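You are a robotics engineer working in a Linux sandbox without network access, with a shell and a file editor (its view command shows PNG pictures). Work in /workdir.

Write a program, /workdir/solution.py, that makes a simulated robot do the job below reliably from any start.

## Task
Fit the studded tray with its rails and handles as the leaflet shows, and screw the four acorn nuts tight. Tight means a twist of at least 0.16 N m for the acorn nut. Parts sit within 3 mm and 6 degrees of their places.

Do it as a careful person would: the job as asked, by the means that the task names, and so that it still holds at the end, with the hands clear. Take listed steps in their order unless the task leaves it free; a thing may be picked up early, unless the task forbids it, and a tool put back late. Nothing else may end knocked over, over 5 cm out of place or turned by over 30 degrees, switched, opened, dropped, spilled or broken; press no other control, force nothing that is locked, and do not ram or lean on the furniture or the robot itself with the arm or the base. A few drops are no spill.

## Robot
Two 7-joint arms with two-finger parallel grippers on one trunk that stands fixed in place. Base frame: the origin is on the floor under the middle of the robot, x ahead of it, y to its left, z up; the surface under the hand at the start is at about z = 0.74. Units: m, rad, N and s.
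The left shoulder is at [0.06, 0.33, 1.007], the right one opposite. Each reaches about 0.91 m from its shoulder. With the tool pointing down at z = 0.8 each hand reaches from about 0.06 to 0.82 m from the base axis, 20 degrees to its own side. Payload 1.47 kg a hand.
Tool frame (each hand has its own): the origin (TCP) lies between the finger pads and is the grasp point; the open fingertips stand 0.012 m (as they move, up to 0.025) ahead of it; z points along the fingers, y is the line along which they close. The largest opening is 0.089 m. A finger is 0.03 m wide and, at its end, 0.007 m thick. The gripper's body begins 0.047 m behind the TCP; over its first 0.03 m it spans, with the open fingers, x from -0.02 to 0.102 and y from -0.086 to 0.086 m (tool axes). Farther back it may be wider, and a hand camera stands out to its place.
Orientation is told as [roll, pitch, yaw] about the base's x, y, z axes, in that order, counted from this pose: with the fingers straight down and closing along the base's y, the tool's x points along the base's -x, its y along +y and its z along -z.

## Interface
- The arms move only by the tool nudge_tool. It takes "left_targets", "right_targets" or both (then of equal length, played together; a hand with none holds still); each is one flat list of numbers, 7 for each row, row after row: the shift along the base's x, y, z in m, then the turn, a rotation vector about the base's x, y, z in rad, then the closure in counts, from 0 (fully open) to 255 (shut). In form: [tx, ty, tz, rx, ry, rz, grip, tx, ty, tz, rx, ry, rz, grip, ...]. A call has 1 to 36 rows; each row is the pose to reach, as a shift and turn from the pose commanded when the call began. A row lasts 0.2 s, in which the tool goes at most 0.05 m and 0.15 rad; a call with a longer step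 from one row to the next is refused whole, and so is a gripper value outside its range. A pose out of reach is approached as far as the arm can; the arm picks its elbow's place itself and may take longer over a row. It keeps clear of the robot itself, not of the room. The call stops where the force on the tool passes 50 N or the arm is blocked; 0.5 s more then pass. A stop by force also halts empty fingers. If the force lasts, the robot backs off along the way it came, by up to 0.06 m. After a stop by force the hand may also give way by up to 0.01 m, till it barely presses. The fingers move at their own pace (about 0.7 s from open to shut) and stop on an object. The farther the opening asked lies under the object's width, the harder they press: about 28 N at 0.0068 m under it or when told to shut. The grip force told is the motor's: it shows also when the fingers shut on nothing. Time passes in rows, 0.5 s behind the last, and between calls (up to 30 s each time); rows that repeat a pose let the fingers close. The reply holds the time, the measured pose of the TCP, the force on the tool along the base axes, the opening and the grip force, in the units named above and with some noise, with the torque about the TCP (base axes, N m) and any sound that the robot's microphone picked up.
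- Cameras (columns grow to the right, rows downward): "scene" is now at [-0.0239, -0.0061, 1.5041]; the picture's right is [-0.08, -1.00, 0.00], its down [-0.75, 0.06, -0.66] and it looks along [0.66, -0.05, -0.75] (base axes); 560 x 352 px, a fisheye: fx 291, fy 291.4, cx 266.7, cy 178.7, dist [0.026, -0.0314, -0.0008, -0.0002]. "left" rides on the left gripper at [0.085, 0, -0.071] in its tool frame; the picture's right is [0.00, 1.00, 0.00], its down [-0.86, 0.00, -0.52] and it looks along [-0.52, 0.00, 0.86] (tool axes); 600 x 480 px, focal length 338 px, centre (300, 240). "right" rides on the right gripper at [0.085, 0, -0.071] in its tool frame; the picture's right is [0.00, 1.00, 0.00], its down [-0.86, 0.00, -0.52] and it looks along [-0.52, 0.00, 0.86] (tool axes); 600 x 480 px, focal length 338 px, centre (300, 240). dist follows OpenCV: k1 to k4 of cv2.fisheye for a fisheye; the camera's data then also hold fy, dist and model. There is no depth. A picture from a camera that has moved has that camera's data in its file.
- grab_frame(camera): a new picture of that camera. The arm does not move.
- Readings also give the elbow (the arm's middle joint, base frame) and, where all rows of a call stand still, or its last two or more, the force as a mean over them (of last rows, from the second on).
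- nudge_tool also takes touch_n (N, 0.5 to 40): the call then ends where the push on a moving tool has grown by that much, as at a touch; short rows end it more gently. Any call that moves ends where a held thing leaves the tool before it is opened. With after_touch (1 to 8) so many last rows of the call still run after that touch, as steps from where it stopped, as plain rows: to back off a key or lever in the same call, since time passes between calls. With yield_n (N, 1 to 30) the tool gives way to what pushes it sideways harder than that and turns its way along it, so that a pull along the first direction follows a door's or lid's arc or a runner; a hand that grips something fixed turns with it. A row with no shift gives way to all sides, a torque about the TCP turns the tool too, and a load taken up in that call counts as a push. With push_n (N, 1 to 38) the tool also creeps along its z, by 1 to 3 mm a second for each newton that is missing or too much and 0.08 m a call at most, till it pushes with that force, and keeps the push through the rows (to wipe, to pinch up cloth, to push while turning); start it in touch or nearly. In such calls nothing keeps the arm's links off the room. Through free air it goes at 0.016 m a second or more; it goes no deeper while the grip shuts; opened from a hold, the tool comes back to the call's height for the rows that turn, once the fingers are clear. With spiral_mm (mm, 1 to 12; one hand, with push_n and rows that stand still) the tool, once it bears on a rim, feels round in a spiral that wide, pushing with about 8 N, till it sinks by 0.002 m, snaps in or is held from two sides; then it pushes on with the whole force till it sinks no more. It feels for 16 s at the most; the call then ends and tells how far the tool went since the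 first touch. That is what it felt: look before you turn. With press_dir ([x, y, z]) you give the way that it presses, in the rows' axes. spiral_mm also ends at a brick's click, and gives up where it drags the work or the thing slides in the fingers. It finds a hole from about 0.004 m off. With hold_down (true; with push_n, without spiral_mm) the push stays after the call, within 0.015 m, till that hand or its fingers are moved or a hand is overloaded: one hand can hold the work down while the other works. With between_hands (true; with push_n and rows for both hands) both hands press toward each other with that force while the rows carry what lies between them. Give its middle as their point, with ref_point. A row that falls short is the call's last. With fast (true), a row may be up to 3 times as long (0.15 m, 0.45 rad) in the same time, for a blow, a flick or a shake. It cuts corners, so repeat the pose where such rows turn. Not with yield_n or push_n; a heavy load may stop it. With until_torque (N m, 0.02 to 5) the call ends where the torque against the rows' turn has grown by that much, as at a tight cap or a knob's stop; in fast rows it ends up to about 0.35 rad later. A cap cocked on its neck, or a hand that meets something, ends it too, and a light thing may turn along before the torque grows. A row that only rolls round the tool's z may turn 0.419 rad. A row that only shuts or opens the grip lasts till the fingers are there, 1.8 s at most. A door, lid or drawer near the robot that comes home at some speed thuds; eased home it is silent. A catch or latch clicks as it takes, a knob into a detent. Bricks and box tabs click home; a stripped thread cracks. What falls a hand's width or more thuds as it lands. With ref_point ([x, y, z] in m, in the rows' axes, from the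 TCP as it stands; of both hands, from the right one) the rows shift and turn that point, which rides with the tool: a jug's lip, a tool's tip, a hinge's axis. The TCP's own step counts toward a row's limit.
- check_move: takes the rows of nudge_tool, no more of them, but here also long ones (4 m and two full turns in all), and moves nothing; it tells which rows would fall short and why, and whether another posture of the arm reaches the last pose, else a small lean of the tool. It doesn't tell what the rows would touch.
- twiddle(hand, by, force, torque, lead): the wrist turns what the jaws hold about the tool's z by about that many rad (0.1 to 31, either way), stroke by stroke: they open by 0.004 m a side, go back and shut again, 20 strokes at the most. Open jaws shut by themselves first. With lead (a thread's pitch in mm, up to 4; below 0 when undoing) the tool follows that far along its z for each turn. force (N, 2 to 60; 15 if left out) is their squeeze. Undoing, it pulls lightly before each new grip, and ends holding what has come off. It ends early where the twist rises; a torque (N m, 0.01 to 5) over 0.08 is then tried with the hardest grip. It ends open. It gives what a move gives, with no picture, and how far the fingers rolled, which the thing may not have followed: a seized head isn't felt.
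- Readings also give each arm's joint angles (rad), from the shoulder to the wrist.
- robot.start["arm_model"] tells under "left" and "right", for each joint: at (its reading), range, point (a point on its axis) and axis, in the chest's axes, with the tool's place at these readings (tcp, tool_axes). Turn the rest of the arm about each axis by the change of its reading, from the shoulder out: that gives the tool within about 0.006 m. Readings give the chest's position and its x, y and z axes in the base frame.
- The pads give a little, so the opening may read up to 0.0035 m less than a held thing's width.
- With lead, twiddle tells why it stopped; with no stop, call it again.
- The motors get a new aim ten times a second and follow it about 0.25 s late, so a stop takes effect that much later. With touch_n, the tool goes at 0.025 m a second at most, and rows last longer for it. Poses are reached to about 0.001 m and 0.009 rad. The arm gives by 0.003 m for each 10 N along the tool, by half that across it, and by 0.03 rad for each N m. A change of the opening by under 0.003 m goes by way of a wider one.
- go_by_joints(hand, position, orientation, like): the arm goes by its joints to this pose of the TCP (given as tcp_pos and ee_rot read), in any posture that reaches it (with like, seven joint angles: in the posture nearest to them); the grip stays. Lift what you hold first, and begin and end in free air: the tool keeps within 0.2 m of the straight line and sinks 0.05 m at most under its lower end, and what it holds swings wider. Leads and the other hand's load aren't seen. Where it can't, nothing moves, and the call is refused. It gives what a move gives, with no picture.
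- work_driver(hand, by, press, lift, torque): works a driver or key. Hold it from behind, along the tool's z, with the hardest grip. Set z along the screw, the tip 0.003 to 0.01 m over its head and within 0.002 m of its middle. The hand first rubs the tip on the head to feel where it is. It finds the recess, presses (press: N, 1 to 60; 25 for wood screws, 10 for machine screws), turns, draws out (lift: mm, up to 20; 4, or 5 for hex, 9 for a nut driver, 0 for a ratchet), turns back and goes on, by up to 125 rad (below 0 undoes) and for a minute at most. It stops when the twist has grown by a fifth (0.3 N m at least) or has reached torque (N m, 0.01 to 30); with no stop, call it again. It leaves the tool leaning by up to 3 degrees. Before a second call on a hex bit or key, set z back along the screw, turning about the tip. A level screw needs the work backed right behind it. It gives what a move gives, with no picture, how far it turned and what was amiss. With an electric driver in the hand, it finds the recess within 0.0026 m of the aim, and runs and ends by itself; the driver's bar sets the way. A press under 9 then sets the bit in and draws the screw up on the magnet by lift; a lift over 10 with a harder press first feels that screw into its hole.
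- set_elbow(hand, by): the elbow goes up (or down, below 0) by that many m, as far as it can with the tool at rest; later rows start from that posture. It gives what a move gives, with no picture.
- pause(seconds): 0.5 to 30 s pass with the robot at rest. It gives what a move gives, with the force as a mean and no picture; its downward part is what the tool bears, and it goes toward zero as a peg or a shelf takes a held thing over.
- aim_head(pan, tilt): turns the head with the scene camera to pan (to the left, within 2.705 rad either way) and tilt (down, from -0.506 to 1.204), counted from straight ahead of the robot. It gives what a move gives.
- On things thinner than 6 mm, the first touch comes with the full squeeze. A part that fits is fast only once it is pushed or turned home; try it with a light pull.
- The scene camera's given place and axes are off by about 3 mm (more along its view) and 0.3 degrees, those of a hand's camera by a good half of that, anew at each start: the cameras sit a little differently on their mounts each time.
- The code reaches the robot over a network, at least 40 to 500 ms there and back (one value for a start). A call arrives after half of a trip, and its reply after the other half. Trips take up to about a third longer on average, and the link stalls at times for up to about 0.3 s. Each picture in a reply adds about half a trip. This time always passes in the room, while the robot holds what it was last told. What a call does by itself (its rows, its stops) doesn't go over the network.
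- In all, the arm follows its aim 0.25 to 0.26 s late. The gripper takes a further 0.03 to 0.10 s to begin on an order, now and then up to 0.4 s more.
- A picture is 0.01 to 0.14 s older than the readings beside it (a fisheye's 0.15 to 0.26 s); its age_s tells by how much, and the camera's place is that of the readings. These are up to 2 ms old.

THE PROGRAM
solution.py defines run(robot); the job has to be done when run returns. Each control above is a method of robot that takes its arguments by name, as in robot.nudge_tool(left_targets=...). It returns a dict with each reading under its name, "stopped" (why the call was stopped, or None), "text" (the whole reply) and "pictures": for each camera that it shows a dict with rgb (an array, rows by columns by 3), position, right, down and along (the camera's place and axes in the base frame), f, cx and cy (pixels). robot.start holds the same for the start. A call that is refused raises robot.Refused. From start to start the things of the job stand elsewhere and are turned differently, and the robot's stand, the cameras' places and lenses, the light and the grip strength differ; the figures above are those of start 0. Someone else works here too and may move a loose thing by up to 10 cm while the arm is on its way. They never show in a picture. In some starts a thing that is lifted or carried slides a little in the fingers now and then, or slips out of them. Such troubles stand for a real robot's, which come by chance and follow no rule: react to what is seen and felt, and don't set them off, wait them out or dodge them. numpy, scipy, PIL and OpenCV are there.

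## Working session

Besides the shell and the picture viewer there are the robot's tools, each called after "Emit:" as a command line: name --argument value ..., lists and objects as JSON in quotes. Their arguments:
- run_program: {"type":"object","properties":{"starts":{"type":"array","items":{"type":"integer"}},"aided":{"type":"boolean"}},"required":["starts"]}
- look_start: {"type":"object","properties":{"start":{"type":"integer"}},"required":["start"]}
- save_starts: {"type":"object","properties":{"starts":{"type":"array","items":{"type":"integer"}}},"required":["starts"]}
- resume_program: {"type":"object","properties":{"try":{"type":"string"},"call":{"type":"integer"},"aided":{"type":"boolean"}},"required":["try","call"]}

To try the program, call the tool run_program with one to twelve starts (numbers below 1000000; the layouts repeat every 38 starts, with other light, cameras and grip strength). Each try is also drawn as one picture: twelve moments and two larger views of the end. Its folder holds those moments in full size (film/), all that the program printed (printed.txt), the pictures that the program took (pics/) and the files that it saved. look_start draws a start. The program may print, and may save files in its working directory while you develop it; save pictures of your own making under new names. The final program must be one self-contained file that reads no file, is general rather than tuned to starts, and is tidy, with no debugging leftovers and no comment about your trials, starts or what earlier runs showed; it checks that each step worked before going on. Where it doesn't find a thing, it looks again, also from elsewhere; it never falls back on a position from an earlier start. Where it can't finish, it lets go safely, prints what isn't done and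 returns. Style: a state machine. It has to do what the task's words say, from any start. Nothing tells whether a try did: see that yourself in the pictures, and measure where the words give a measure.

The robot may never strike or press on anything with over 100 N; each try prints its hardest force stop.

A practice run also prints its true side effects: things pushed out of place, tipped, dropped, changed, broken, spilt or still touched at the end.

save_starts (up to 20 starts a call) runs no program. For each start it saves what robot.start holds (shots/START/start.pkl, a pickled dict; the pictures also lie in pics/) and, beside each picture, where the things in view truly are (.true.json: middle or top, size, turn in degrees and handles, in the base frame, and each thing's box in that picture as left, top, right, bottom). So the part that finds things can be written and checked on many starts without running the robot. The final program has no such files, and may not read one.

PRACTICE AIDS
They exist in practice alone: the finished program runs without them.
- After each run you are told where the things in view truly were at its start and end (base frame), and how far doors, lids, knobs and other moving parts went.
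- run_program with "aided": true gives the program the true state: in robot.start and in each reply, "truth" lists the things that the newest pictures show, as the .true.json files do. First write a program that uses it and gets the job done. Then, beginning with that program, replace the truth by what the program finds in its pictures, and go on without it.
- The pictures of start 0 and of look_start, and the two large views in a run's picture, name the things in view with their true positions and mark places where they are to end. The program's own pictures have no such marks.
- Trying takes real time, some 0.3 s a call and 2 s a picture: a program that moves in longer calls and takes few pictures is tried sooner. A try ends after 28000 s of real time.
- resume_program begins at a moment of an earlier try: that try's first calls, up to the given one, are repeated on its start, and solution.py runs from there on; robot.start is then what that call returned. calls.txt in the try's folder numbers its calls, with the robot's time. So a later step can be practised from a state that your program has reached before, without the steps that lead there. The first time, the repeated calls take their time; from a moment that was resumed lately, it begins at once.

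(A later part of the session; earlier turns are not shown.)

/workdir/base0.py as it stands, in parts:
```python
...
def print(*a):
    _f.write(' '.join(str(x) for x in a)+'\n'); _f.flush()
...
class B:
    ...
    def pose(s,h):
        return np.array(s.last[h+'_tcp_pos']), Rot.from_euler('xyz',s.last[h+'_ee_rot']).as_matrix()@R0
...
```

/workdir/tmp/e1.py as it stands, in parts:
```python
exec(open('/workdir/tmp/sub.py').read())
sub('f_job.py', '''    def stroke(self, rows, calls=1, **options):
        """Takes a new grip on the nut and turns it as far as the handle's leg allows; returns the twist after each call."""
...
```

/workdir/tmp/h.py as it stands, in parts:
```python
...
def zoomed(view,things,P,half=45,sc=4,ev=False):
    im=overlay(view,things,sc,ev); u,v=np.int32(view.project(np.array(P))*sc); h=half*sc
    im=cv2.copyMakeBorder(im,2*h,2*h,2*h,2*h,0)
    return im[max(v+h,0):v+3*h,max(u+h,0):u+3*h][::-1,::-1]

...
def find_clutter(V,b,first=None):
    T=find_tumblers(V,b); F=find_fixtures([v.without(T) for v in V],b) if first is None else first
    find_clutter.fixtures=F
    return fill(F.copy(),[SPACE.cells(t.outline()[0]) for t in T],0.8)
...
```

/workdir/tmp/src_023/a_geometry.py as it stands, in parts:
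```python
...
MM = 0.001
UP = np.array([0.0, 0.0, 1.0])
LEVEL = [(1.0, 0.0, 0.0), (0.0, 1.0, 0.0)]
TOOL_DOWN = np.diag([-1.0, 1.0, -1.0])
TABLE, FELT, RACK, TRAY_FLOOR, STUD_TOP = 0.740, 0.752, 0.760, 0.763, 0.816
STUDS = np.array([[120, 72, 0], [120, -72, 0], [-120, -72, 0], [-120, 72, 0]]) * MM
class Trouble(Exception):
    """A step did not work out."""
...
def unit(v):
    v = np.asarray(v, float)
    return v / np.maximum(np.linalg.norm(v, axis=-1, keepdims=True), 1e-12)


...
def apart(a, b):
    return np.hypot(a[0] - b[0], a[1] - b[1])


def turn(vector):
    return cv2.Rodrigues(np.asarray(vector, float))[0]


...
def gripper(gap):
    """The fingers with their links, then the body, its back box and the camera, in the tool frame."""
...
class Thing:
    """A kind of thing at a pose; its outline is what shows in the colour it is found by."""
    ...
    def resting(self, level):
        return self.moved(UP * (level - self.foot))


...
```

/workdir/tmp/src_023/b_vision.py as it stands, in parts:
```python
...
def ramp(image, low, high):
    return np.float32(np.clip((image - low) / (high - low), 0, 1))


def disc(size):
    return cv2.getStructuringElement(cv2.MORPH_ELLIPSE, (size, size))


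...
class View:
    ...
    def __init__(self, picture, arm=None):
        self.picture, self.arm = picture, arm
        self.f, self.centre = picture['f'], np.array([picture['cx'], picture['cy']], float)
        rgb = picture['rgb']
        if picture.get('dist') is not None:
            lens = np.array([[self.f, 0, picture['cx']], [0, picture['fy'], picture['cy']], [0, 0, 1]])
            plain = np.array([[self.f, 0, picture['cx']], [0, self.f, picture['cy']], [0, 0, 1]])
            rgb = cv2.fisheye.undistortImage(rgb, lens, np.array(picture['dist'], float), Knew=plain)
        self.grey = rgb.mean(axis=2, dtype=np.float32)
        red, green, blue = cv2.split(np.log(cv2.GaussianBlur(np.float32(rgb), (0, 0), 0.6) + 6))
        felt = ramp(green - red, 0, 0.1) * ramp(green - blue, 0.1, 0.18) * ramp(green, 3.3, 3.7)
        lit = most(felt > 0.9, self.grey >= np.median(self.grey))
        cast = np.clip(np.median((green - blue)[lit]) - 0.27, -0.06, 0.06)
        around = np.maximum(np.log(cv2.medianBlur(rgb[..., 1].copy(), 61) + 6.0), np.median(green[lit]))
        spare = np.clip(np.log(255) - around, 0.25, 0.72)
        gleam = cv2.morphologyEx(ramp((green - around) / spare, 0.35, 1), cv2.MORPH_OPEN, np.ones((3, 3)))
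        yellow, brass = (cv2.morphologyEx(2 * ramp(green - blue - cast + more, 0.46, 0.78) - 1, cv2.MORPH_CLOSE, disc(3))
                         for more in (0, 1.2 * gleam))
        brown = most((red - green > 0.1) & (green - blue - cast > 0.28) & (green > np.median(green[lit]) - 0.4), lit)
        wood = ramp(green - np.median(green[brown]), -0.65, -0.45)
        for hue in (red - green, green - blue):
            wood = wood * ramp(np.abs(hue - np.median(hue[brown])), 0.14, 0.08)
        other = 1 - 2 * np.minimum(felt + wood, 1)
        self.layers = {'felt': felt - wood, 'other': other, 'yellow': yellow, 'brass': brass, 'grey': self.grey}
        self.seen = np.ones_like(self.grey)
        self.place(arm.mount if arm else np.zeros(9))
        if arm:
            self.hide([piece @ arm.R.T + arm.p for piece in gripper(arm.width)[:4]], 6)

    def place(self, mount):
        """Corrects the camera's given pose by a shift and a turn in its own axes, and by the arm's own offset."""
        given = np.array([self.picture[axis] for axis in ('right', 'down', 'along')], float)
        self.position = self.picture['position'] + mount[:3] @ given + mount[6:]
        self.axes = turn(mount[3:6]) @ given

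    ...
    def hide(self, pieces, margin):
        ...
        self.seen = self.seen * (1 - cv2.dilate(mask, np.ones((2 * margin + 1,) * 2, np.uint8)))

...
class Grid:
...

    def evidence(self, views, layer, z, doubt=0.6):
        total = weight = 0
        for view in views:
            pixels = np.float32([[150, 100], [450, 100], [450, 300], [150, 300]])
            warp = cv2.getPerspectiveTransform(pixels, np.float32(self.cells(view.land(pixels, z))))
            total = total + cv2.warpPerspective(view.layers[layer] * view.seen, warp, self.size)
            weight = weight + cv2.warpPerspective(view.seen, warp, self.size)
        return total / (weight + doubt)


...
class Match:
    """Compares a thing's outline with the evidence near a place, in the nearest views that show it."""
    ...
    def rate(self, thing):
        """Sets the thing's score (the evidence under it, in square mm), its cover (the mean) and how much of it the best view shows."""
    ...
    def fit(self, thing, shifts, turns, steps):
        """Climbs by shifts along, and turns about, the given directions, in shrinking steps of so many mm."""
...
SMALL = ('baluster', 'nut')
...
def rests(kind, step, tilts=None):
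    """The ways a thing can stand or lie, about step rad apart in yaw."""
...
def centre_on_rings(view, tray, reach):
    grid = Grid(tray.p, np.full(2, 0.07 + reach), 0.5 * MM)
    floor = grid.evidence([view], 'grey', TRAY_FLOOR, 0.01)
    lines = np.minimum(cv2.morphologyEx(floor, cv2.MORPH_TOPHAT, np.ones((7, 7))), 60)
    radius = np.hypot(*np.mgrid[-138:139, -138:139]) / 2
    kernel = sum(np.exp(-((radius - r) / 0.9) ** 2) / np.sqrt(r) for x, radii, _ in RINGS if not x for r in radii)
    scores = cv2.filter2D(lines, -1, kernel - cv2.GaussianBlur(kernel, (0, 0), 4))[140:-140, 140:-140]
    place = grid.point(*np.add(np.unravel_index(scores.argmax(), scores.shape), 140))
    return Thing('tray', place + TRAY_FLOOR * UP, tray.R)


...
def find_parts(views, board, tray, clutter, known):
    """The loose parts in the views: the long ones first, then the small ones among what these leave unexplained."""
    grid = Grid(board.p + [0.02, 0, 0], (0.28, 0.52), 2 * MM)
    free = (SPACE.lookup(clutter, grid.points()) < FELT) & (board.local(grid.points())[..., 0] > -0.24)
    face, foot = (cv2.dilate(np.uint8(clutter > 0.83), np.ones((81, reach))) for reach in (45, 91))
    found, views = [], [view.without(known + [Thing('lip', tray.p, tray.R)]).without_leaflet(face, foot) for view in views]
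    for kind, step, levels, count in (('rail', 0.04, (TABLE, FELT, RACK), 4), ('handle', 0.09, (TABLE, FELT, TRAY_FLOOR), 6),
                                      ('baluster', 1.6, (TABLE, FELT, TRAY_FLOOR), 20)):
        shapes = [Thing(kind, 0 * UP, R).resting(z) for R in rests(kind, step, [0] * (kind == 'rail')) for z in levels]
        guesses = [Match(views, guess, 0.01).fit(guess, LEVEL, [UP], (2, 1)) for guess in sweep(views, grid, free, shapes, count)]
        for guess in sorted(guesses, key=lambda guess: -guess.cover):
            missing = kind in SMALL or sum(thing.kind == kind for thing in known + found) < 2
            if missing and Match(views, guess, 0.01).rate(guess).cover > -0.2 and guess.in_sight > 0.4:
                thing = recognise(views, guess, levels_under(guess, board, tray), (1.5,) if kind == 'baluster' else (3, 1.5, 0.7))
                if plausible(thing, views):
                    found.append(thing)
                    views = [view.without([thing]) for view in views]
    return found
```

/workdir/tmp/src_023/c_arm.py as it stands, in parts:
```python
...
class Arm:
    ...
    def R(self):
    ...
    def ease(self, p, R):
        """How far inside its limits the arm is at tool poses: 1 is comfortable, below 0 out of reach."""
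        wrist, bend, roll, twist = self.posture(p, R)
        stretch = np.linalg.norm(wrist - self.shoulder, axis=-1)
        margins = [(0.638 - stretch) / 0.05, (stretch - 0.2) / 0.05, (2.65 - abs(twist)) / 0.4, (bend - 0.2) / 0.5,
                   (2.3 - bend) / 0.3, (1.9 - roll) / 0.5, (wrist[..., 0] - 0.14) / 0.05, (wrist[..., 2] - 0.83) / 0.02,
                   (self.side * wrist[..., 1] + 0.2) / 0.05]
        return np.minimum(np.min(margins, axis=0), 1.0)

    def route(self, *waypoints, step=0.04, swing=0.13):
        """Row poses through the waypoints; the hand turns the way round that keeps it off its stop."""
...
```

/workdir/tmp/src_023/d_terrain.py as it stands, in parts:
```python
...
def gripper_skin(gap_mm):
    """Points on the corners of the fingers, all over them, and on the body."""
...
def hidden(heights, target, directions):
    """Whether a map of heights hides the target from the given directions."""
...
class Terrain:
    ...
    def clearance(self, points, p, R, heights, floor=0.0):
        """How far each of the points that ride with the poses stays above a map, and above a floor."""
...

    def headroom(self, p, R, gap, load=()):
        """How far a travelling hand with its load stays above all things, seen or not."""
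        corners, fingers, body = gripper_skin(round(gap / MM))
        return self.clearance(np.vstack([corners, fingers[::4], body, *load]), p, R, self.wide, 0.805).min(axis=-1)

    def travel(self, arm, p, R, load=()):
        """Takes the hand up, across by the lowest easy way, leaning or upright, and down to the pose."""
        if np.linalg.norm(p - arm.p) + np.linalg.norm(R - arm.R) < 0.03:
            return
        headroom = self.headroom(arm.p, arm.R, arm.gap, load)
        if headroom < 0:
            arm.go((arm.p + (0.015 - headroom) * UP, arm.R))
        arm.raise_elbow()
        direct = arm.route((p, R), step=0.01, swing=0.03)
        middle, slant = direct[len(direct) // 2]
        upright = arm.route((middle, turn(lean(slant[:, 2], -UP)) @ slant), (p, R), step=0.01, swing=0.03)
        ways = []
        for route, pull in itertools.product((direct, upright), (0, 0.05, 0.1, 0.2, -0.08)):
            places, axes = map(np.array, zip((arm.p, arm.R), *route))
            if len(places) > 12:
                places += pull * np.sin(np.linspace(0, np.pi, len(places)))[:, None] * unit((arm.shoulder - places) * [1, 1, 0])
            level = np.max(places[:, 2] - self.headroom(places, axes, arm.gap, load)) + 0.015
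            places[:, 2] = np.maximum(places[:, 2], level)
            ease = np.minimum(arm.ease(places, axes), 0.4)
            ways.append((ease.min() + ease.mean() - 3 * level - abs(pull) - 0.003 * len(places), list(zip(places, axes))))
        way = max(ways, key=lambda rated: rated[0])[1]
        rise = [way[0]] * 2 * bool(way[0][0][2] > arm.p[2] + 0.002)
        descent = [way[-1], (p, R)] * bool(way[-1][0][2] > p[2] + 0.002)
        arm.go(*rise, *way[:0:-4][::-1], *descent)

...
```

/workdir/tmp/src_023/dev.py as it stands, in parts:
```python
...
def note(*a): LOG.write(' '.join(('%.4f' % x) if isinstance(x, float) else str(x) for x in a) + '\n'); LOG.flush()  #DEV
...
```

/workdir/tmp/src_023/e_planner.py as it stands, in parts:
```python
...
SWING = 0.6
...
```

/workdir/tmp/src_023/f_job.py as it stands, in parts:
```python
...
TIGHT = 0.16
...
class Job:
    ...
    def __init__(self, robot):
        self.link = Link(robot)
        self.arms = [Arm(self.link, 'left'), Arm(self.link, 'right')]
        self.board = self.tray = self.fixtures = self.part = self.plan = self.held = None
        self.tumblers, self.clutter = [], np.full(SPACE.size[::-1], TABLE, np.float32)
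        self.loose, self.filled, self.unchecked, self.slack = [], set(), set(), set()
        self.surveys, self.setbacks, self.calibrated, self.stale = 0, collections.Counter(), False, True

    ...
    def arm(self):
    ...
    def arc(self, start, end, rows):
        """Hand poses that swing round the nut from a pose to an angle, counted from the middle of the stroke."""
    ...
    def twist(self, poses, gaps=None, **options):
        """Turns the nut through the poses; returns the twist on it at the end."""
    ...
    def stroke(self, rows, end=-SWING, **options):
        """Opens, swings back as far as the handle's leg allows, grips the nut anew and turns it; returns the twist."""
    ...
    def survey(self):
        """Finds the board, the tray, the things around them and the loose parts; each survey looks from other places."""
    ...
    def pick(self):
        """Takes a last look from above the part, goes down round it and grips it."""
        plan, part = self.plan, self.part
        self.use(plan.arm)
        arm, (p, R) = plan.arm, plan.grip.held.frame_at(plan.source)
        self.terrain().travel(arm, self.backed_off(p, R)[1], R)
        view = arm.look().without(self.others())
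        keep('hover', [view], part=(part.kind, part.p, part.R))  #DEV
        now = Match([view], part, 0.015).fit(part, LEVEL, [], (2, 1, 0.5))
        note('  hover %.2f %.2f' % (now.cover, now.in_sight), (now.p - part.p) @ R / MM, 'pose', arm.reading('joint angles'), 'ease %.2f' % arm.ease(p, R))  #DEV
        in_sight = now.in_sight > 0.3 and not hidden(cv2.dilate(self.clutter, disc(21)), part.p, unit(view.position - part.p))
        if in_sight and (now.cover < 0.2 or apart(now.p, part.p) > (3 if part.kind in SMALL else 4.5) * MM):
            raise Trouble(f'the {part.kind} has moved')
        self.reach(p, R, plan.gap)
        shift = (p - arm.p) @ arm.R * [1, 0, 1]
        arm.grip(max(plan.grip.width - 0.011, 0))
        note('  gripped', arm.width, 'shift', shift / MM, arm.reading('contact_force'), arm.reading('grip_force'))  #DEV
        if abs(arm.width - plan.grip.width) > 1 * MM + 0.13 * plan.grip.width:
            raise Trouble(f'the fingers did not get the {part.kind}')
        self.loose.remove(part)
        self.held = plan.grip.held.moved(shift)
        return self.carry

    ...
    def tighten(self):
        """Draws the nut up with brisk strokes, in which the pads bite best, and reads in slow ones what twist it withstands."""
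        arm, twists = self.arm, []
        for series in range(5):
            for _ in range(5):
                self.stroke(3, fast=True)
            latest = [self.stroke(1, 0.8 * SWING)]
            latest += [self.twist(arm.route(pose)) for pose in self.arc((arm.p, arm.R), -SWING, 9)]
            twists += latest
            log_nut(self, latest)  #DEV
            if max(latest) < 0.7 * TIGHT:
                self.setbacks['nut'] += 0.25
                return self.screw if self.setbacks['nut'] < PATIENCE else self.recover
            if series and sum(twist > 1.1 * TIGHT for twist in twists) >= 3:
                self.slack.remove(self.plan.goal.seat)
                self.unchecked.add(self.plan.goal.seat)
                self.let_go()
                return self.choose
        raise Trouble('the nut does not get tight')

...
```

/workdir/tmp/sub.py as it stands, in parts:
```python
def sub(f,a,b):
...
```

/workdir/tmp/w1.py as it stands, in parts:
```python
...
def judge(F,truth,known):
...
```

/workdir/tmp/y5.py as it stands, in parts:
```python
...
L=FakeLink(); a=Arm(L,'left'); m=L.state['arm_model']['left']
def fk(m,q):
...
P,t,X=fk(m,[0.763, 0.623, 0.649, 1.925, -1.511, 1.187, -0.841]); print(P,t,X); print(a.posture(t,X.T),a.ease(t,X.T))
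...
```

```bash
cd /workdir; for s in 74 50 3 7 18 24 25; do echo "=== $s"; grep -v -e kept -e "== choose" -e "== recover" runs/023_start$s/log.txt | grep -B4 -A3 -E '!!!! (pick|inspect|choose|confirm)' | sed -e 's/  */ /g' -e 's/0000 / /g' | cut -c1-150; done
```

```text
=== 74
 plan left 2.32 gap 0.0255 lean [0. 0.] held [ 0. 0. 20.] seat 3 [ 0.5127 -0.1405 0.777 ] 0
== pick 384.9000 left
 hover 0.78 1.00 [0. 0. 0.] pose [ 0.035 0.147 0.38 2.292 -0.086 0.714 -1.616] ease 0.75
 gripped 0.0064 shift [ 0.6911 -0. -0.4759] [ 0.1 -0.4 -0.2] 0.1
!!!! pick the fingers did not get the baluster
== inspect 418.8000 left
 seen baluster 0 0.00 [0.4224 0.1987 0.766 ] err -56.6 -50.3 0.0 tilt 0 moved 70.7 3
!!!! inspect the baluster is not where it was
!!!! choose no hand can get at a baluster
== survey 458.9000 left
 board 0.6114 [ 0.61 -0.016 0.752]
 tray 3 3 126 30 shift 6.69 err -0.3 -0.5 0.0 tilt 0
=== 50
 seen nut 134 0.85 [ 0.5937 -0.4038 0.7517] err 0.7 0.2 -0.3 tilt 134 moved 3.2 3
 plan right 3.14 gap 0.0370 lean [ 2.55 -0.4 ] held [ 8.5137 -0.3894 22.2645] seat None [0.4684 0.1472 0.7637] 134
== pick 1314. right
 hover -0.04 1.00 [-52.2942 -6.1452 -3.9441] pose [ 0.319 0.429 -0.433 1.958 0.098 0.768 1.963] ease 0.92
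!!!! pick something is in the way of the fingers
== inspect 1340.7000 right
 seen nut 0 0.84 [ 0.6797 -0.2429 0.767 ] err -0.3 0.1 0.0 tilt 0 moved 0.5 3
 plan right 1.50 gap 0.0330 lean [0. 0.] held [ 0. 0. 19.] seat 9 [ 0.5924 -0.0037 0.824 ] 0
== pick 1358. right
 hover 0.00 0.00 [-56.257 15.4401 0. ] pose [ 0.264 0.682 -0.161 1.508 0.124 0.96 1.114] ease 1.00
 gripped 0.0136 shift [-0.6309 0. -0.499 ] [ 0. -0.6 -0.9] 0.1
!!!! pick the fingers did not get the nut
== inspect 1385.8000 right
 seen nut 0 0.84 [ 0.3385 -0.2778 0.767 ] err -0.5 0.2 0.0 tilt 0 moved 0.3 3
 plan right 1.18 gap 0.0330 lean [0. 0.] held [ 0. 0. 19.] seat 11 [ 0.3447 -0.1339 0.824 ] 0
--
 tray 3 5 214 63 shift 4.81 err -1.6 -0.1 0.0 tilt 0
 confirm nut 9 0.85 err -1.4 -0.6 0.0 tilt 0 empty [-0.69]
== inspect 2770.8000 right
 seen baluster 0 0.00 [ 0.7532 -0.3149 0.766 ] err 294.2 -104.9 -11.0 tilt 0 moved 102.9 3
!!!! inspect the nut is not where it was
== survey 2788.3000 right
 board 0.6065 [ 0.525 -0.063 0.752]
 tray 3 3 124 30 shift 10.72 err -1.5 0.1 0.0 tilt 0
=== 3
 found nut 0 0.77 [0.5375 0.055 0.778 ] err 1.5 1.0 3.0 tilt 135
== confirm 2427.4000 right
 tray 0 2 90 31 shift 0.39 err -0.4 -0.4 0.0 tilt 0
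 confirm nut 9 -0.61 err 143.7 5.5 3.3 tilt 0 empty []
!!!! confirm the nut is not on its seat
== survey 2449.8000 right
 board 0.6053 [0.615 0.085 0.752]
 tray 3 3 129 35 shift 6.19 err -0.0 -0.4 0.0 tilt 0
=== 7
 found rail 0 0.80 [ 0.669 -0.0687 0.764 ] err 1.0 -1.7 0.0 tilt 0
== confirm 414.3000 left
 tray 0 2 81 21 shift 0.21 err 0.2 -1.6 0.0 tilt 0
 confirm baluster 1 -0.90 err -66.6 32.8 16.0 tilt 90 empty [-0.89 0. ]
!!!! confirm the baluster is not on its seat
== survey 451.2000 left
 board 0.5598 [ 0.512 -0.062 0.752]
 tray 3 3 137 40 shift 7.96 err 0.1 -1.2 0.0 tilt 0
=== 18
 tray 3 5 184 55 shift 4.42 err -0.8 -0.9 0.0 tilt 0
 confirm nut 8 0.83 err -0.7 -1.2 0.0 tilt 0 empty [-0.4 0. -0.61]
== inspect 1555.2000 left
 seen nut 0 0.34 [ 0.5369 -0.1237 0.767 ] err -0.1 -0.7 0.0 tilt 0 moved 0.8 3
!!!! inspect the nut is not where it was
== survey 1583.5000 left
 board 0.6393 [0.615 0.085 0.752]
 tray 3 3 132 36 shift 6.06 err -1.0 -1.2 0.0 tilt 0
=== 24
 seen nut 0 0.86 [ 0.3838 -0.0658 0.767 ] err -0.2 -0.8 0.0 tilt 0 moved 0.8 3
 plan left 1.36 gap 0.0330 lean [0. 0.] held [ 0. 0. 19.] seat 8 [0.4009 0.2461 0.824 ] 0
== pick 1090.4000 left
 hover -0.24 1.00 [-51.4393 -29.6985 0. ] pose [ 1.087 0.34 -0.213 2.051 0.101 0.764 0.552] ease 0.92
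!!!! pick the nut has moved
== inspect 1117.7000 right
 seen nut 0 0.86 [ 0.6094 -0.1115 0.767 ] err 0.4 -0.5 0.0 tilt 0 moved 0.4 3
 plan right 1.54 gap 0.0330 lean [0. 0.] held [ 0. 0. 19.] seat 11 [0.3992 0.0061 0.824 ] 0
--
 tray 3 5 216 61 shift 2.71 err 0.2 -1.2 0.0 tilt 0
 confirm nut 8 0.83 err -0.0 -0.9 0.0 tilt 0 empty [-0.38]
== inspect 2350.5000 left
 seen nut 52 0.00 [ 0.3943 -0.0079 0.7673] err 4.3 -22.9 -54.7 tilt 0 moved 58.8 3
!!!! inspect the nut is not where it was
== survey 2375.5000 left
 board 0.6255 [0.498 0.132 0.752]
 tray 3 3 140 43 shift 3.90 err 0.2 -1.1 0.0 tilt 0
=== 25
 seen rail 0 0.77 [ 0.6311 -0.0768 0.764 ] err 0.1 1.2 0.0 tilt 0 moved 0.5 3
 plan left 2.21 gap 0.0210 lean [-0.2 0. ] held [ 0. 0. 20.] seat 4 [ 0.4105 -0.0704 0.795 ] 0
== pick 515.5000 left
 hover 0.87 1.00 [ 5.3883 -0.1521 -1.0923] pose [ 0.695 0.859 -0.211 1.225 0.393 0.997 1.906] ease 0.80
!!!! pick the rail has moved
== inspect 530.5000 right
 seen rail 0 0.79 [ 0.6745 -0.0785 0.764 ] err 0.5 0.5 0.0 tilt 0 moved 0.6 3
 plan right 2.45 gap 0.0210 lean [0. 0.] held [ 0. 0. 20.] seat 4 [ 0.4105 -0.0704 0.795 ] 0
```

```bash
cd /workdir; export OMP_NUM_THREADS=1; cat > tmp/y6.py <<'EOF'
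exec(open('/workdir/tmp/y5.py').read().split('P,t,X=')[0])
out=[]
for f in glob.glob('/workdir/runs/02[0-3]*/[0-9]*.pkl'):
    for d in pk(f):
        h=d['hand']; r=d['read']; P,t,X=fk(L.state['arm_model'][h],r[h+'_joint angles']); o=np.array([0.06,-0.33 if h=='left' else 0.33])
        out.append((apart(P[4],o),apart(P[6],o),apart(t,o),h,P[4],t,f[-30:]))
out.sort(key=lambda o:o[0]); print(len(out),[sum(o[0]<x for o in out) for x in (0.24,0.26,0.28,0.3,0.32)])
for o in out[:14]: print('%.3f %.3f %.3f'%o[:3],*o[3:])
EOF
python tmp/y6.py
```

```text
4915 [np.int64(7), np.int64(12), np.int64(23), np.int64(37), np.int64(60)]
0.207 0.169 0.200 right [0.1864 0.1658 1.1046] [0.2371 0.2367 0.8616] ns/023_start11/014_inspect.pkl
0.208 0.237 0.351 left [ 0.1859 -0.165   1.0667] [ 0.363  -0.1519  0.8792] uns/023_start7/029_confirm.pkl
0.228 0.214 0.320 left [ 0.2048 -0.1537  0.9854] [ 0.3745 -0.2719  0.8308] runs/023_start74/059_hover.pkl
0.228 0.251 0.379 left [ 0.2185 -0.1655  0.9755] [ 0.4225 -0.219   0.8264] runs/020_start22/039_hover.pkl
0.229 0.206 0.316 left [ 0.1921 -0.1429  0.9594] [ 0.3714 -0.2763  0.8301] runs/021_start74/045_hover.pkl
0.231 0.227 0.313 right [0.1875 0.1373 1.1012] [0.3282 0.1686 0.887 ] ns/023_start11/017_confirm.pkl
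0.233 0.232 0.336 left [ 0.1812 -0.1312  1.0655] [ 0.3486 -0.1573  0.8706] ns/023_start25/013_confirm.pkl
0.242 0.250 0.357 left [ 0.2093 -0.1397  1.0662] [ 0.376  -0.1646  0.8706] ns/023_start50/006_confirm.pkl
0.243 0.224 0.262 right [0.2491 0.1775 1.0928] [0.3083 0.2477 0.8515] ns/023_start16/031_inspect.pkl
0.243 0.251 0.358 left [ 0.2096 -0.1383  1.0644] [ 0.3772 -0.1633  0.8696] ns/021_start50/006_confirm.pkl
0.245 0.226 0.226 right [0.24   0.1641 1.069 ] [0.2651 0.2357 0.8222] runs/023_start11/015_hover.pkl
0.256 0.257 0.281 right [0.2492 0.1569 1.1193] [0.292  0.1723 0.8652] ns/023_start11/026_inspect.pkl
0.262 0.246 0.295 right [0.2453 0.1454 1.0846] [0.3366 0.2268 0.8573] ns/022_start53/031_inspect.pkl
0.262 0.261 0.329 right [0.2272 0.1288 1.1546] [0.3294 0.1415 0.9178] ns/021_start64/054_confirm.pkl
```

```bash
cd /workdir; cat > tmp/e2.py <<'EOF'
exec(open('/workdir/tmp/sub.py').read())
# lazy colour layers
sub('b_vision.py', '''        self.grey = rgb.mean(axis=2, dtype=np.float32)
        red, green, blue = cv2.split(np.log(cv2.GaussianBlur(np.float32(rgb), (0, 0), 0.6) + 6))
''', '''        self.rgb, self.grey = rgb, rgb.mean(axis=2, dtype=np.float32)
        self.seen = np.ones_like(self.grey)
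        self.place(arm.mount if arm else np.zeros(9))
        if arm:
            self.hide([piece @ arm.R.T + arm.p for piece in gripper(arm.width)[:4]], 6)

    @functools.cached_property
    def layers(self):
        """The evidence for each colour: felt against wood, neither of these, yellow, and yellow with its gleams."""
        red, green, blue = cv2.split(np.log(cv2.GaussianBlur(np.float32(self.rgb), (0, 0), 0.6) + 6))
''')
sub('b_vision.py', "cv2.medianBlur(rgb[..., 1].copy(), 61)", "cv2.medianBlur(self.rgb[..., 1].copy(), 61)")
sub('b_vision.py', '''        other = 1 - 2 * np.minimum(felt + wood, 1)
        self.layers = {'felt': felt - wood, 'other': other, 'yellow': yellow, 'brass': brass, 'grey': self.grey}
        self.seen = np.ones_like(self.grey)
        self.place(arm.mount if arm else np.zeros(9))
        if arm:
            self.hide([piece @ arm.R.T + arm.p for piece in gripper(arm.width)[:4]], 6)
''', '''        return {'felt': felt - wood, 'other': 1 - 2 * np.minimum(felt + wood, 1), 'yellow': yellow, 'brass': brass}
''')
sub('b_vision.py', '''            total = total + cv2.warpPerspective(view.layers[layer] * view.seen, warp, self.size)
''', '''            total = total + cv2.warpPerspective((view.layers[layer] if layer else view.grey) * view.seen, warp, self.size)
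''')
sub('b_vision.py', '''    def evidence(self, views, layer, z, doubt=0.6):
''', '''    def evidence(self, views, layer, z, doubt=0.6):
        """The mean of a layer, or else of the brightness, over the views as they fall on the plane at a height."""
''')
sub('b_vision.py', "grid.evidence([view], 'grey', TRAY_FLOOR, 0.01)", "grid.evidence([view], None, TRAY_FLOOR, 0.01)")
# the other arm
sub('c_arm.py', '''        stretch = np.linalg.norm(wrist - self.shoulder, axis=-1)
        margins =''', '''        stretch = np.linalg.norm(wrist - self.shoulder, axis=-1)
        elbow_room = np.linalg.norm((np.array([wrist, p]) - self.shoulder * [1, -1, 1])[..., :2], axis=-1).min(axis=0)
        margins =''')
sub('c_arm.py', "(self.side * wrist[..., 1] + 0.2) / 0.05]", "(self.side * wrist[..., 1] + 0.2) / 0.05, (elbow_room - 0.27) / 0.05]")
# hover check
sub('f_job.py', '''        note('  hover %.2f %.2f' % (now.cover, now.in_sight),''', '''        note('  hover %.2f %.2f %.2f' % (part.cover, now.cover, part.in_sight),''')
sub('f_job.py', '''        in_sight = now.in_sight > 0.3 and not hidden(cv2.dilate(self.clutter, disc(21)), part.p, unit(view.position - part.p))
        if in_sight and (now.cover < 0.2 or apart(now.p, part.p) > (3 if part.kind in SMALL else 4.5) * MM):
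            raise Trouble(f'the {part.kind} has moved')
''', '''        in_sight = part.in_sight > 0.3 and not hidden(cv2.dilate(self.clutter, disc(21)), part.p, unit(view.position - part.p))
        shifted = part.cover < 0.15 or part.cover < 0.75 * now.cover and apart(now.p, part.p) > 3 * MM
        if in_sight and shifted and apart(part.p, self.false_alarm) > 3 * MM:
            self.false_alarm = part.p
            raise Trouble(f'the {part.kind} has moved')
''')
sub('f_job.py', '''        self.surveys, self.setbacks,''', '''        self.false_alarm = np.zeros(3)
        self.surveys, self.setbacks,''')
# tightening
sub('f_job.py', '''        for series in range(5):
            for _ in range(5):
                self.stroke(3, fast=True)
            latest = [self.stroke(1, 0.8 * SWING)]
            latest += [self.twist(arm.route(pose)) for pose in self.arc((arm.p, arm.R), -SWING, 9)]
''', '''        for margin in (np.inf, 1.45, 1.3, 1.1, 1.1, 1.1, 1.1):
            for _ in range(6):
                self.stroke(3, fast=True)
            latest = [self.stroke(1, 0.8 * SWING)]
            latest += [self.twist(arm.route(pose)) for pose in self.arc((arm.p, arm.R), -0.75 * SWING, 9)]
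''')
sub('f_job.py', "if series and sum(twist > 1.1 * TIGHT for twist in twists) >= 3:", "if sum(twist > margin * TIGHT for twist in twists) >= 3:")
EOF
python tmp/e2.py; grep -n "layers\[" src/*.py tmp/h.py | cut -c1-160; grep -n "def travel" -A28 src/d_terrain.py | head -5
```

```text
src/b_vision.py:84:        view.layers = dict(self.layers, brass=np.where(SPACE.lookup(foot, places), self.layers['yellow'], self.layers['brass']))
src/b_vision.py:117:            total = total + cv2.warpPerspective((view.layers[layer] if layer else view.grey) * view.seen, warp, self.size)
src/b_vision.py:144:                colour, seen = view.layers[COLOURS.get(thing.kind, 'brass')], view.seen[area]
tmp/h.py:18:    if ev: im=np.dstack([np.uint8(127+127*view.layers[ev if isinstance(ev,str) else 'brass']*view.seen)]*3)
61:    def travel(self, arm, p, R, load=()):
62-        """Takes the hand up, across by the lowest easy way, leaning or upright, and down to the pose."""
63-        if np.linalg.norm(p - arm.p) + np.linalg.norm(R - arm.R) < 0.03:
64-            return
65-        headroom = self.headroom(arm.p, arm.R, arm.gap, load)
```

```bash
cd /workdir; export OMP_NUM_THREADS=1; cat > tmp/e3.py <<'EOF'
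exec(open('/workdir/tmp/sub.py').read())
sub('f_job.py', '''        shifted = part.cover < 0.15 or part.cover < 0.75 * now.cover and apart(now.p, part.p) > 3 * MM
        if in_sight and shifted and apart(part.p, self.false_alarm) > 3 * MM:
            self.false_alarm = part.p
''', '''        shifted = now.cover < 0.2 or apart(now.p, part.p) > (3 if part.kind in SMALL else 4.5) * MM
        if in_sight and shifted and all(apart(part.p, place) > 3 * MM for place in self.doubted):
            self.doubted.append(part.p)
''')
sub('f_job.py', '''        self.false_alarm = np.zeros(3)
''', '')
sub('f_job.py', "self.loose, self.filled, self.unchecked, self.slack = [], set(), set(), set()", "self.loose, self.doubted, self.filled, self.unchecked, self.slack = [], [], set(), set(), set()")
EOF
python tmp/e3.py; grep survey.call runs/023_start11/log.txt; cat > tmp/y7.py <<'EOF'
exec(open('/workdir/tmp/w1.py').read().split("if __name__")[0])
run,name=sys.argv[1:3]; P=np.array(eval(sys.argv[3]))
V,b,*_=survey(run,'001'); find_clutter(V,b); FX=find_clutter.fixtures
V,b,tr,known,truth=survey(run,name)
_s,_r,_p=sweep,recognise,plausible
def sweep(*a):
    G=_s(*a); print('sweep',[(g.kind,g.p,round(np.degrees(g.tilt))) for g in G if apart(g.p,P)<0.05]); return G
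def recognise(v,g,*a):
    t=_r(v,g,*a)
    if apart(g.p,P)<0.05: print(' rec',g.kind,g.p,'%.2f %.2f'%(g.cover,g.in_sight),'->',t.kind,t.p,round(np.degrees(t.tilt)),'%.2f %.2f'%(t.cover,t.in_sight),_p(t,v))
    return t
F=find_parts(V,b,tr,find_clutter(V,b,FX),known); print(judge(F,truth,known))
EOF
python tmp/y7.py 023_start11 028 "[0.34,-0.27]"
```

```text
  kept 001_survey call 68
  kept 028_survey call 321
  kept 079_survey call 1038
sweep []
sweep []
sweep [('baluster', array([ 0.3435, -0.2785,  0.749 ]), 90), ('baluster', array([ 0.3415, -0.2605,  0.749 ]), 90), ('baluster', array([ 0.3395, -0.2425,  0.754 ]), 0)]
 rec baluster [ 0.3415 -0.2665  0.749 ] 0.94 1.00 -> nut [ 0.343  -0.2585  0.7553] 52 0.88 1.00 True
n=5 min sight 1.00 WRONG nut t52 c0.88 for acorn nut t134 | MISSED acorn nut [0.34, -0.28, 0.755] t0
```

```bash
cd /workdir; export OMP_NUM_THREADS=1; cat > tmp/e4.py <<'EOF'
exec(open('/workdir/tmp/sub.py').read())
sub('b_vision.py', '''    for kind, step, levels, count in (('rail', 0.04, (TABLE, FELT, RACK), 4), ('handle', 0.09, (TABLE, FELT, TRAY_FLOOR), 6),
                                      ('baluster', 1.6, (TABLE, FELT, TRAY_FLOOR), 20)):
        shapes = [Thing(kind, 0 * UP, R).resting(z) for R in rests(kind, step, [0] * (kind == 'rail')) for z in levels]
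''', '''    for kind, step, count in ('rail', 0.04, 4), ('handle', 0.09, 6), ('baluster', 1.6, 20), ('baluster', 1.6, 6):
        levels = (TABLE, FELT, RACK if kind == 'rail' else TRAY_FLOOR)
        shapes = [Thing(kind, 0 * UP, R).resting(z) for R in rests(kind, step, [0] * (kind == 'rail')) for z in levels]
''')
sub('b_vision.py', '''"""The loose parts in the views: the long ones first, then the small ones among what these leave unexplained."""''',
 '''"""The loose parts in the views, each sought in what the others leave unexplained: the long ones, then twice the small ones."""''')
EOF
python tmp/e4.py; ls -d runs/02[13]*; (python tmp/w1.py 023_start11 023_start74 023_start50 023_start3 023_start7 023_start18 023_start21 023_start24 023_start25 023_start44:001,002,025,026 023_start16:001,041,054 > tmp/o1.txt 2>&1 &); sleep 1; (python tmp/w1.py $(ls -d runs/021* | grep -v -e start52 -e start58 | xargs -n1 basename) 021_start58:001,038 021_start52:001 > tmp/o2.txt 2>&1 &) ; sleep 2
```

```text
runs/021_start44
runs/021_start46
runs/021_start47
runs/021_start48
runs/021_start50
runs/021_start52
runs/021_start53
runs/021_start57
runs/021_start58
runs/021_start64
runs/021_start70
runs/021_start74
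runs/023_start11
runs/023_start16
runs/023_start18
runs/023_start21
runs/023_start24
runs/023_start25
runs/023_start3
runs/023_start44
runs/023_start50
runs/023_start58
runs/023_start7
runs/023_start74
```

```bash
cd /workdir; sleep 3; cat > tmp/e5.py <<'EOF'
exec(open('/workdir/tmp/sub.py').read())
sub('d_terrain.py', '''    def headroom(self, p, R, gap, load=()):
        """How far a travelling hand with its load stays above all things, seen or not."""
        corners, fingers, body = gripper_skin(round(gap / MM))
        return self.clearance(np.vstack([corners, fingers[::4], body, *load]), p, R, self.wide, 0.805).min(axis=-1)

    def travel(self, arm, p, R, load=()):
        """Takes the hand up, across by the lowest easy way, leaning or upright, and down to the pose."""
        if np.linalg.norm(p - arm.p) + np.linalg.norm(R - arm.R) < 0.03:
            return
        headroom = self.headroom(arm.p, arm.R, arm.gap, load)
        if headroom < 0:
''', '''    def headroom(self, p, R, gap, load=(), floor=ALL_CLEAR):
        """How far a travelling hand with its load stays above all things, and above a floor that allows for unseen ones."""
        corners, fingers, body = gripper_skin(round(gap / MM))
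        return self.clearance(np.vstack([corners, fingers[::4], body, *load]), p, R, self.wide, floor).min(axis=-1)

    def travel(self, arm, p, R, load=()):
        """Takes the hand to the pose by the lowest easy way, leaning or upright: on one level, or with a load on a ramp."""
        if np.linalg.norm(p - arm.p) + np.linalg.norm(R - arm.R) < 0.03:
            return
        floor, climb = (TABLE, 8 * MM) if load else (ALL_CLEAR, 0)
        headroom = self.headroom(arm.p, arm.R, arm.gap, load, floor)
        if headroom < 2 * MM:
''')
sub('d_terrain.py', '''            level = np.max(places[:, 2] - self.headroom(places, axes, arm.gap, load)) + 0.015
            places[:, 2] = np.maximum(places[:, 2], level)
            ease = np.minimum(arm.ease(places, axes), 0.4)
            ways.append((ease.min() + ease.mean() - 3 * level - abs(pull) - 0.003 * len(places), list(zip(places, axes))))
''', '''            steps = np.arange(len(places))[:, None]
            needs = places[:, 2] + 0.015 - self.headroom(places, axes, arm.gap, load, np.minimum(floor + climb * steps, ALL_CLEAR))
            levels = np.max(needs - climb * np.maximum(abs(steps - steps.T) - 2, 0), axis=1)
            places[:, 2] = np.maximum(places[:, 2], levels)
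            ease = np.minimum(arm.ease(places, axes), 0.4)
            ways.append((ease.min() + ease.mean() - 3 * levels.mean() - abs(pull) - 0.003 * len(places), list(zip(places, axes))))
''')
sub('a_geometry.py', "TABLE, FELT, RACK, TRAY_FLOOR, STUD_TOP = 0.740, 0.752, 0.760, 0.763, 0.816", "TABLE, FELT, RACK, TRAY_FLOOR, ALL_CLEAR, STUD_TOP = 0.740, 0.752, 0.760, 0.763, 0.805, 0.816")
EOF
python tmp/e5.py; sleep 420; cat tmp/o1.txt tmp/o2.txt | cut -c1-250
```

```text
023_start11 001 17s n=12 min sight 0.80 WRONG nut t90 c0.87 for acorn nut t0
023_start11 028 15s n=6 min sight 0.91 WRONG nut t52 c0.88 for acorn nut t134
023_start11 079 10s n=1 min sight 1.00 WRONG nut t134 c0.61 for acorn nut t90
023_start74 001 16s n=13 min sight 1.00 EXTRA baluster c0.80 s0.66 (0.923 -0.293) | WRONG nut t0 c0.72 for acorn nut t135
023_start74 017 15s n=9 min sight 1.00 WRONG nut t0 c0.75 for acorn nut t90
023_start50 001 16s n=12 min sight 1.00 
023_start50 002 22s n=13 min sight 1.00 EXTRA baluster c0.34 s0.62 (0.776 0.182)
023_start50 009 24s n=11 min sight 1.00 
023_start50 016 22s n=10 min sight 1.00 
023_start50 064 16s n=2 min sight 1.00 EXTRA baluster c0.31 s0.62 (0.776 0.182)
023_start3 001 14s n=12 min sight 1.00 WRONG nut t0 c0.75 for acorn nut t90
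023_start3 054 11s n=1 min sight 1.00 WRONG nut t0 c0.77 for acorn nut t135
023_start3 056 11s n=1 min sight 1.00 WRONG nut t52 c0.55 for acorn nut t135
023_start7 001 14s n=12 min sight 1.00 
023_start7 008 14s n=11 min sight 1.00 
023_start7 010 15s n=11 min sight 1.00 
023_start7 021 14s n=9 min sight 1.00 
023_start7 052 11s n=2 min sight 1.00 
023_start18 001 14s n=12 min sight 1.00 
023_start18 043 13s n=3 min sight 1.00 
023_start21 001 15s n=12 min sight 1.00 WRONG nut t134 c0.78 for acorn nut t0
023_start24 001 16s n=12 min sight 1.00 
023_start24 028 12s n=6 min sight 1.00 
023_start24 052 10s n=1 min sight 1.00 
023_start25 001 15s n=12 min sight 1.00 
023_start44 001 14s n=12 min sight 1.00 WRONG nut t0 c0.87 for acorn nut t135
023_start44 002 15s n=13 min sight 1.00 EXTRA baluster c0.22 s0.67 (0.889 0.301)
023_start44 025 25s n=6 min sight 1.00 MISSED side rail [0.807, 0.045, 0.749] t47
021_start44 001 18s n=12 min sight 1.00 WRONG nut t0 c0.87 for acorn nut t135
021_start44 002 15s n=13 min sight 1.00 EXTRA baluster c0.35 s0.66 (0.888 0.297)
021_start46 001 17s n=12 min sight 1.00 
021_start46 002 17s n=12 min sight 1.00 
021_start46 052 12s n=1 min sight 1.00 
021_start47 001 21s n=12 min sight 1.00 
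021_start48 001 24s n=12 min sight 1.00 
021_start48 017 23s n=9 min sight 1.00 
021_start50 001 23s n=12 min sight 1.00 
021_start50 002 14s n=13 min sight 1.00 EXTRA baluster c0.33 s0.64 (0.776 0.183)
021_start50 039 10s n=4 min sight 0.87 WRONG nut t134 c0.42 for acorn nut t90
021_start50 063 9s n=1 min sight 0.83 
021_start50 064 9s n=2 min sight 1.00 EXTRA baluster c0.23 s0.64 (0.776 0.181)
021_start50 065 9s n=1 min sight 0.79 WRONG nut t134 c0.38 for acorn nut t90
021_start50 074 10s n=1 min sight 1.00 WRONG nut t0 c0.68 for acorn nut t90
021_start53 001 14s n=12 min sight 1.00 WRONG nut t134 c0.72 for acorn nut t0 | WRONG nut t134 c0.71 for acorn nut t0
021_start53 002 14s n=12 min sight 1.00 
021_start53 017 14s n=9 min sight 1.00 
021_start57 001 16s n=12 min sight 1.00 
021_start57 017 14s n=9 min sight 1.00 
021_start64 001 14s n=12 min sight 1.00 
021_start64 002 14s n=12 min sight 1.00 
021_start64 050 10s n=1 min sight 1.00 
021_start70 001 14s n=12 min sight 1.00 WRONG nut t134 c0.72 for acorn nut t0
021_start74 001 14s n=12 min sight 1.00 WRONG nut t0 c0.73 for acorn nut t135
021_start74 017 14s n=9 min sight 1.00 
021_start74 018 14s n=9 min sight 1.00 WRONG nut t52 c0.70 for acorn nut t135
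021_start74 061 11s n=1 min sight 1.00 WRONG nut t0 c0.87 for acorn nut t135
021_start74 062 15s n=2 min sight 1.00 WRONG nut t0 c0.68 for acorn nut t135 | EXTRA baluster c0.23 s0.63 (0.865 -0.267)
021_start74 065 11s n=1 min sight 1.00 
```

```bash
cd /workdir; export OMP_NUM_THREADS=1; sleep 45; tail -n +29 tmp/o1.txt | cut -c1-200; tail -n +31 tmp/o2.txt | cut -c1-200; cat >> tmp/y2.py <<'EOF'
_s,_r,_p=sweep,recognise,plausible; P=np.array([0.641,-0.165])
def sweep(*a):
    G=_s(*a); print('sweep',[(g.kind,g.p,round(np.degrees(g.tilt))) for g in G if apart(g.p,P)<0.09]); return G
def recognise(v,g,*a):
    t=_r(v,g,*a)
    if apart(g.p,P)<0.09:
        print(' rec',g.kind,g.p,'%.2f %.2f'%(g.cover,g.in_sight),'->',t.kind,t.p,round(np.degrees(t.tilt)),'%.2f %.2f'%(t.cover,t.in_sight),_p(t,v))
        if t.kind=='handle': Image.fromarray(np.vstack([np.hstack([zoomed(x,[t],t.p,90,2,ev) for x in sorted(v,key=lambda x:np.linalg.norm(x.position-t.p))[:5]]) for ev in (False,True)])).save('/workdir/tmp/v.png')
    return t
F=find_parts(V,b,tr,H,[])
EOF
python tmp/y2.py | tail -9 | cut -c1-300; grep -h "found handle" runs/02[13]*/log.txt | awk '{print $4}' | sort -n | uniq -c | head -20 | tr '\n' ' '
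```

```text
023_start44 026 28s n=9 min sight 1.00 EXTRA baluster c0.25 s1.00 (0.809 -0.043) | WRONG nut t134 c0.34 for side rail t47 | EXTRA nut c0.27 s0.93 (0.799 0.009)
023_start16 001 16s n=12 min sight 1.00 
023_start16 041 12s n=3 min sight 1.00 MISSED acorn nut [0.324, -0.114, 0.012] t135
023_start16 054 12s n=0 min sight 1.00 
021_start74 067 13s n=1 min sight 1.00 
021_start74 068 13s n=1 min sight 1.00 
021_start74 070 12s n=1 min sight 1.00 
021_start74 071 12s n=1 min sight 1.00 
021_start74 072 10s n=2 min sight 1.00 EXTRA baluster c0.27 s0.71 (0.863 -0.265)
021_start74 073 9s n=1 min sight 1.00 
 rec handle [ 0.6425 -0.166   0.756 ] 0.05 1.00 -> handle [ 0.643  -0.166   0.7537] 2 0.08 1.00 False
 rec handle [ 0.6385 -0.247   0.744 ] -0.24 1.00 -> handle [ 0.6053 -0.2665  0.7552] 126 -0.05 1.00 False
sweep [('baluster', array([ 0.5745, -0.169 ,  0.754 ]), 0), ('baluster', array([ 0.6585, -0.229 ,  0.754 ]), 0), ('baluster', array([ 0.6645, -0.107 ,  0.772 ]), 90), ('baluster', array([ 0.7105, -0.111 ,  0.761 ]), 90), ('baluster', array([ 0.7105, -0.163 ,  0.754 ]), 0), ('baluster', array([ 0.596
 rec baluster [ 0.6585 -0.23    0.754 ] 0.67 1.00 -> nut [ 0.66  -0.228  0.767] 0 0.67 1.00 True
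 rec baluster [ 0.5715 -0.168   0.754 ] 0.05 1.00 -> baluster [ 0.58  -0.168  0.761] 90 0.01 1.00 False
 rec baluster [ 0.7145 -0.164   0.754 ] 0.02 1.00 -> baluster [ 0.708 -0.164  0.761] 90 -0.05 1.00 False
sweep [('baluster', array([ 0.5745, -0.169 ,  0.754 ]), 0), ('baluster', array([ 0.6645, -0.107 ,  0.772 ]), 90), ('baluster', array([ 0.7105, -0.111 ,  0.761 ]), 90), ('baluster', array([ 0.7105, -0.163 ,  0.754 ]), 0)]
 rec baluster [ 0.5715 -0.168   0.754 ] 0.05 1.00 -> baluster [ 0.58  -0.168  0.761] 90 0.01 1.00 False
 rec baluster [ 0.7145 -0.164   0.754 ] 0.02 1.00 -> baluster [ 0.708 -0.164  0.761] 90 -0.05 1.00 False
      2 0.21       2 0.22       2 0.24       4 0.25       2 0.26       3 0.27       3 0.28       5 0.29       1 0.30       3 0.31       1 0.32       4 0.33       5 0.34       5 0.35       1 0.36       4 0.37       2 0.38       5 0.40       6 0.41       7 0.42 
```

View /workdir/tmp/v.png

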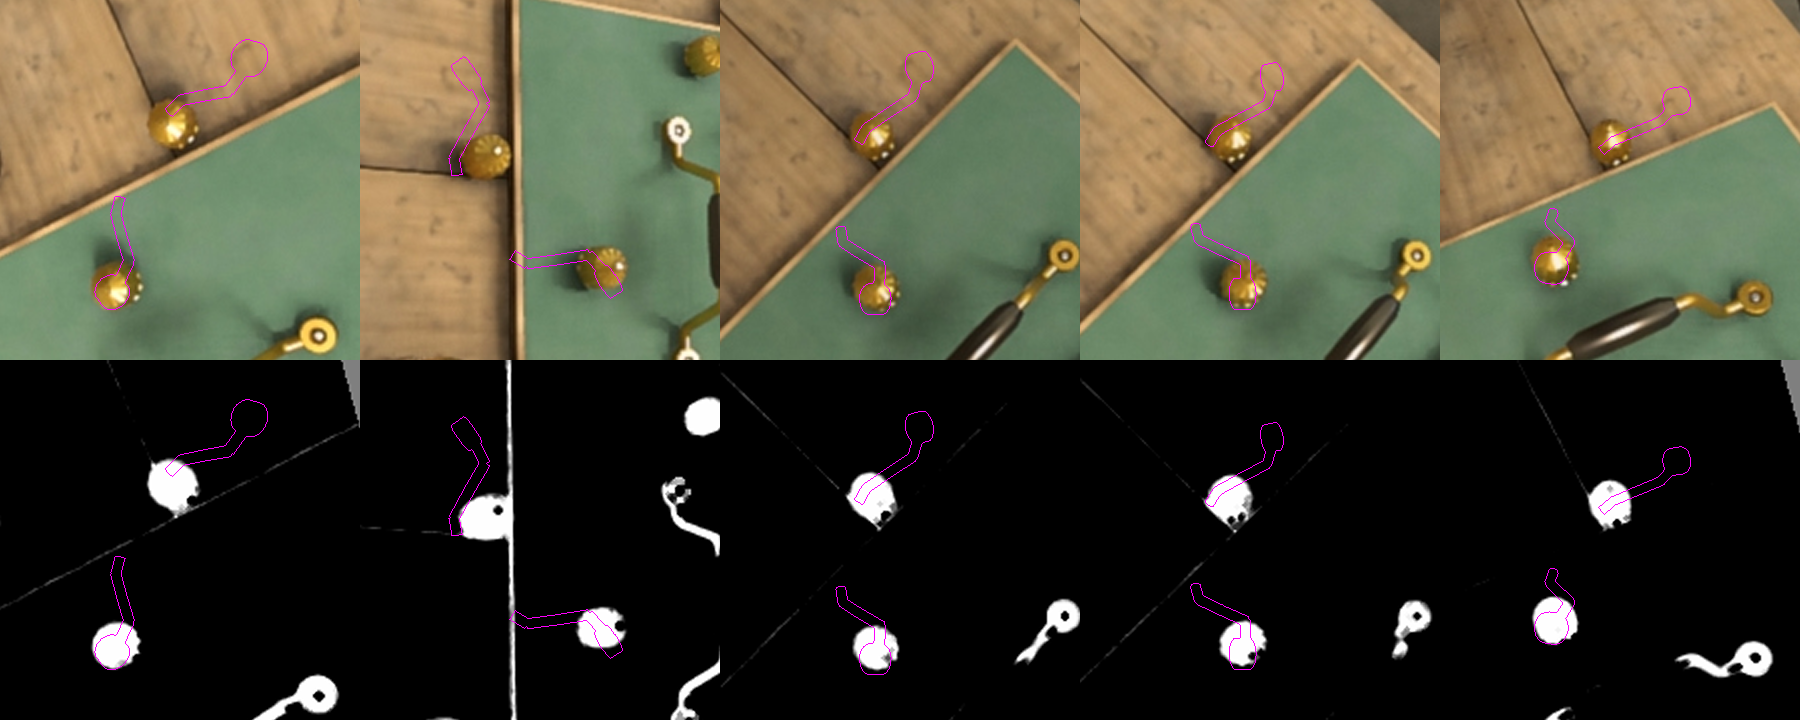

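```bash
cd /workdir; export OMP_NUM_THREADS=1; cat > tmp/y8.py <<'EOF'
exec(open('/workdir/tmp/y2.py').read().split('t0=time')[0])
t=Thing('handle',[0.641,-0.165,0.756],turn(UP*np.radians(1)))
W=[x for x in sorted(V,key=lambda x:np.linalg.norm(x.position-t.p))[:8]]
print([(x.arm.name[0],round(Match([x],t,0.015).rate(t).cover,2),np.round((Match([x],t,0.015).fit(t,LEVEL,[],(2,1,.5)).p-t.p)[:2]/MM,1)) for x in W])
ims=[zoomed(x,[t],t.p,100,2,ev) for ev in (False,True) for x in W]
Image.fromarray(np.vstack([np.hstack(ims[k:k+4]) for k in (0,8,4,12)])).save('/workdir/tmp/v.png')
EOF
python tmp/y8.py; grep -E "calibrated|found handle" runs/021_start58/log.txt | head -4
```

```text
[('r', np.float64(0.2), array([3.5, 0. ])), ('r', np.float64(0.43), array([2.5, 0. ])), ('r', np.float64(0.25), array([ 1.5, -1.5])), ('r', np.float64(-0.05), array([ 2., -5.])), ('r', np.float64(0.24), array([ 2.5, -1.5])), ('r', np.float64(-0.01), array([-1., -3.])), ('l', np.float64(0.0), array([0., 0.])), ('l', np.float64(-0.13), array([4.5, 4. ]))]
  calibrated 449 471 err -0.2 0.3 0.0 tilt 0 [-1.0642  0.1544  0.572   0.5798  3.1643  2.0503 -0.0802 -0.352  -0.2563] [ 1.5506  0.2381 -4.6554  3.0701 -1.1809  3.8914  0.0837  0.3555 -1.3272]
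  found handle 0 0.47 [0.5602 0.3852 0.744 ] err -0.8 1.2 0.0 tilt 0
  found handle 0 0.28 [ 0.6405 -0.1649  0.756 ] err -0.5 0.1 0.0 tilt 0
  found handle 0 0.46 [0.5604 0.3852 0.744 ] err -0.6 1.2 0.0 tilt 0Traceback (most recent call last):
  File "/workdir/tmp/y8.py", line 6, in <module>
    Image.fromarray(np.vstack([np.hstack(ims[k:k+4]) for k in (0,8,4,12)])).save('/workdir/tmp/v.png')
                               ~~~~~~~~~^^^^^^^^^^^^
    return _nx.concatenate(arrs, 1, dtype=dtype, casting=casting)
           ~~~~~~~~~~~~~~~^^^^^^^^^^^^^^^^^^^^^^^^^^^^^^^^^^^^^^^
ValueError: all the input array dimensions except for the concatenation axis must match exactly, but along dimension 0, the array at index 0 has size 400 and the array at index 2 has size 843
```

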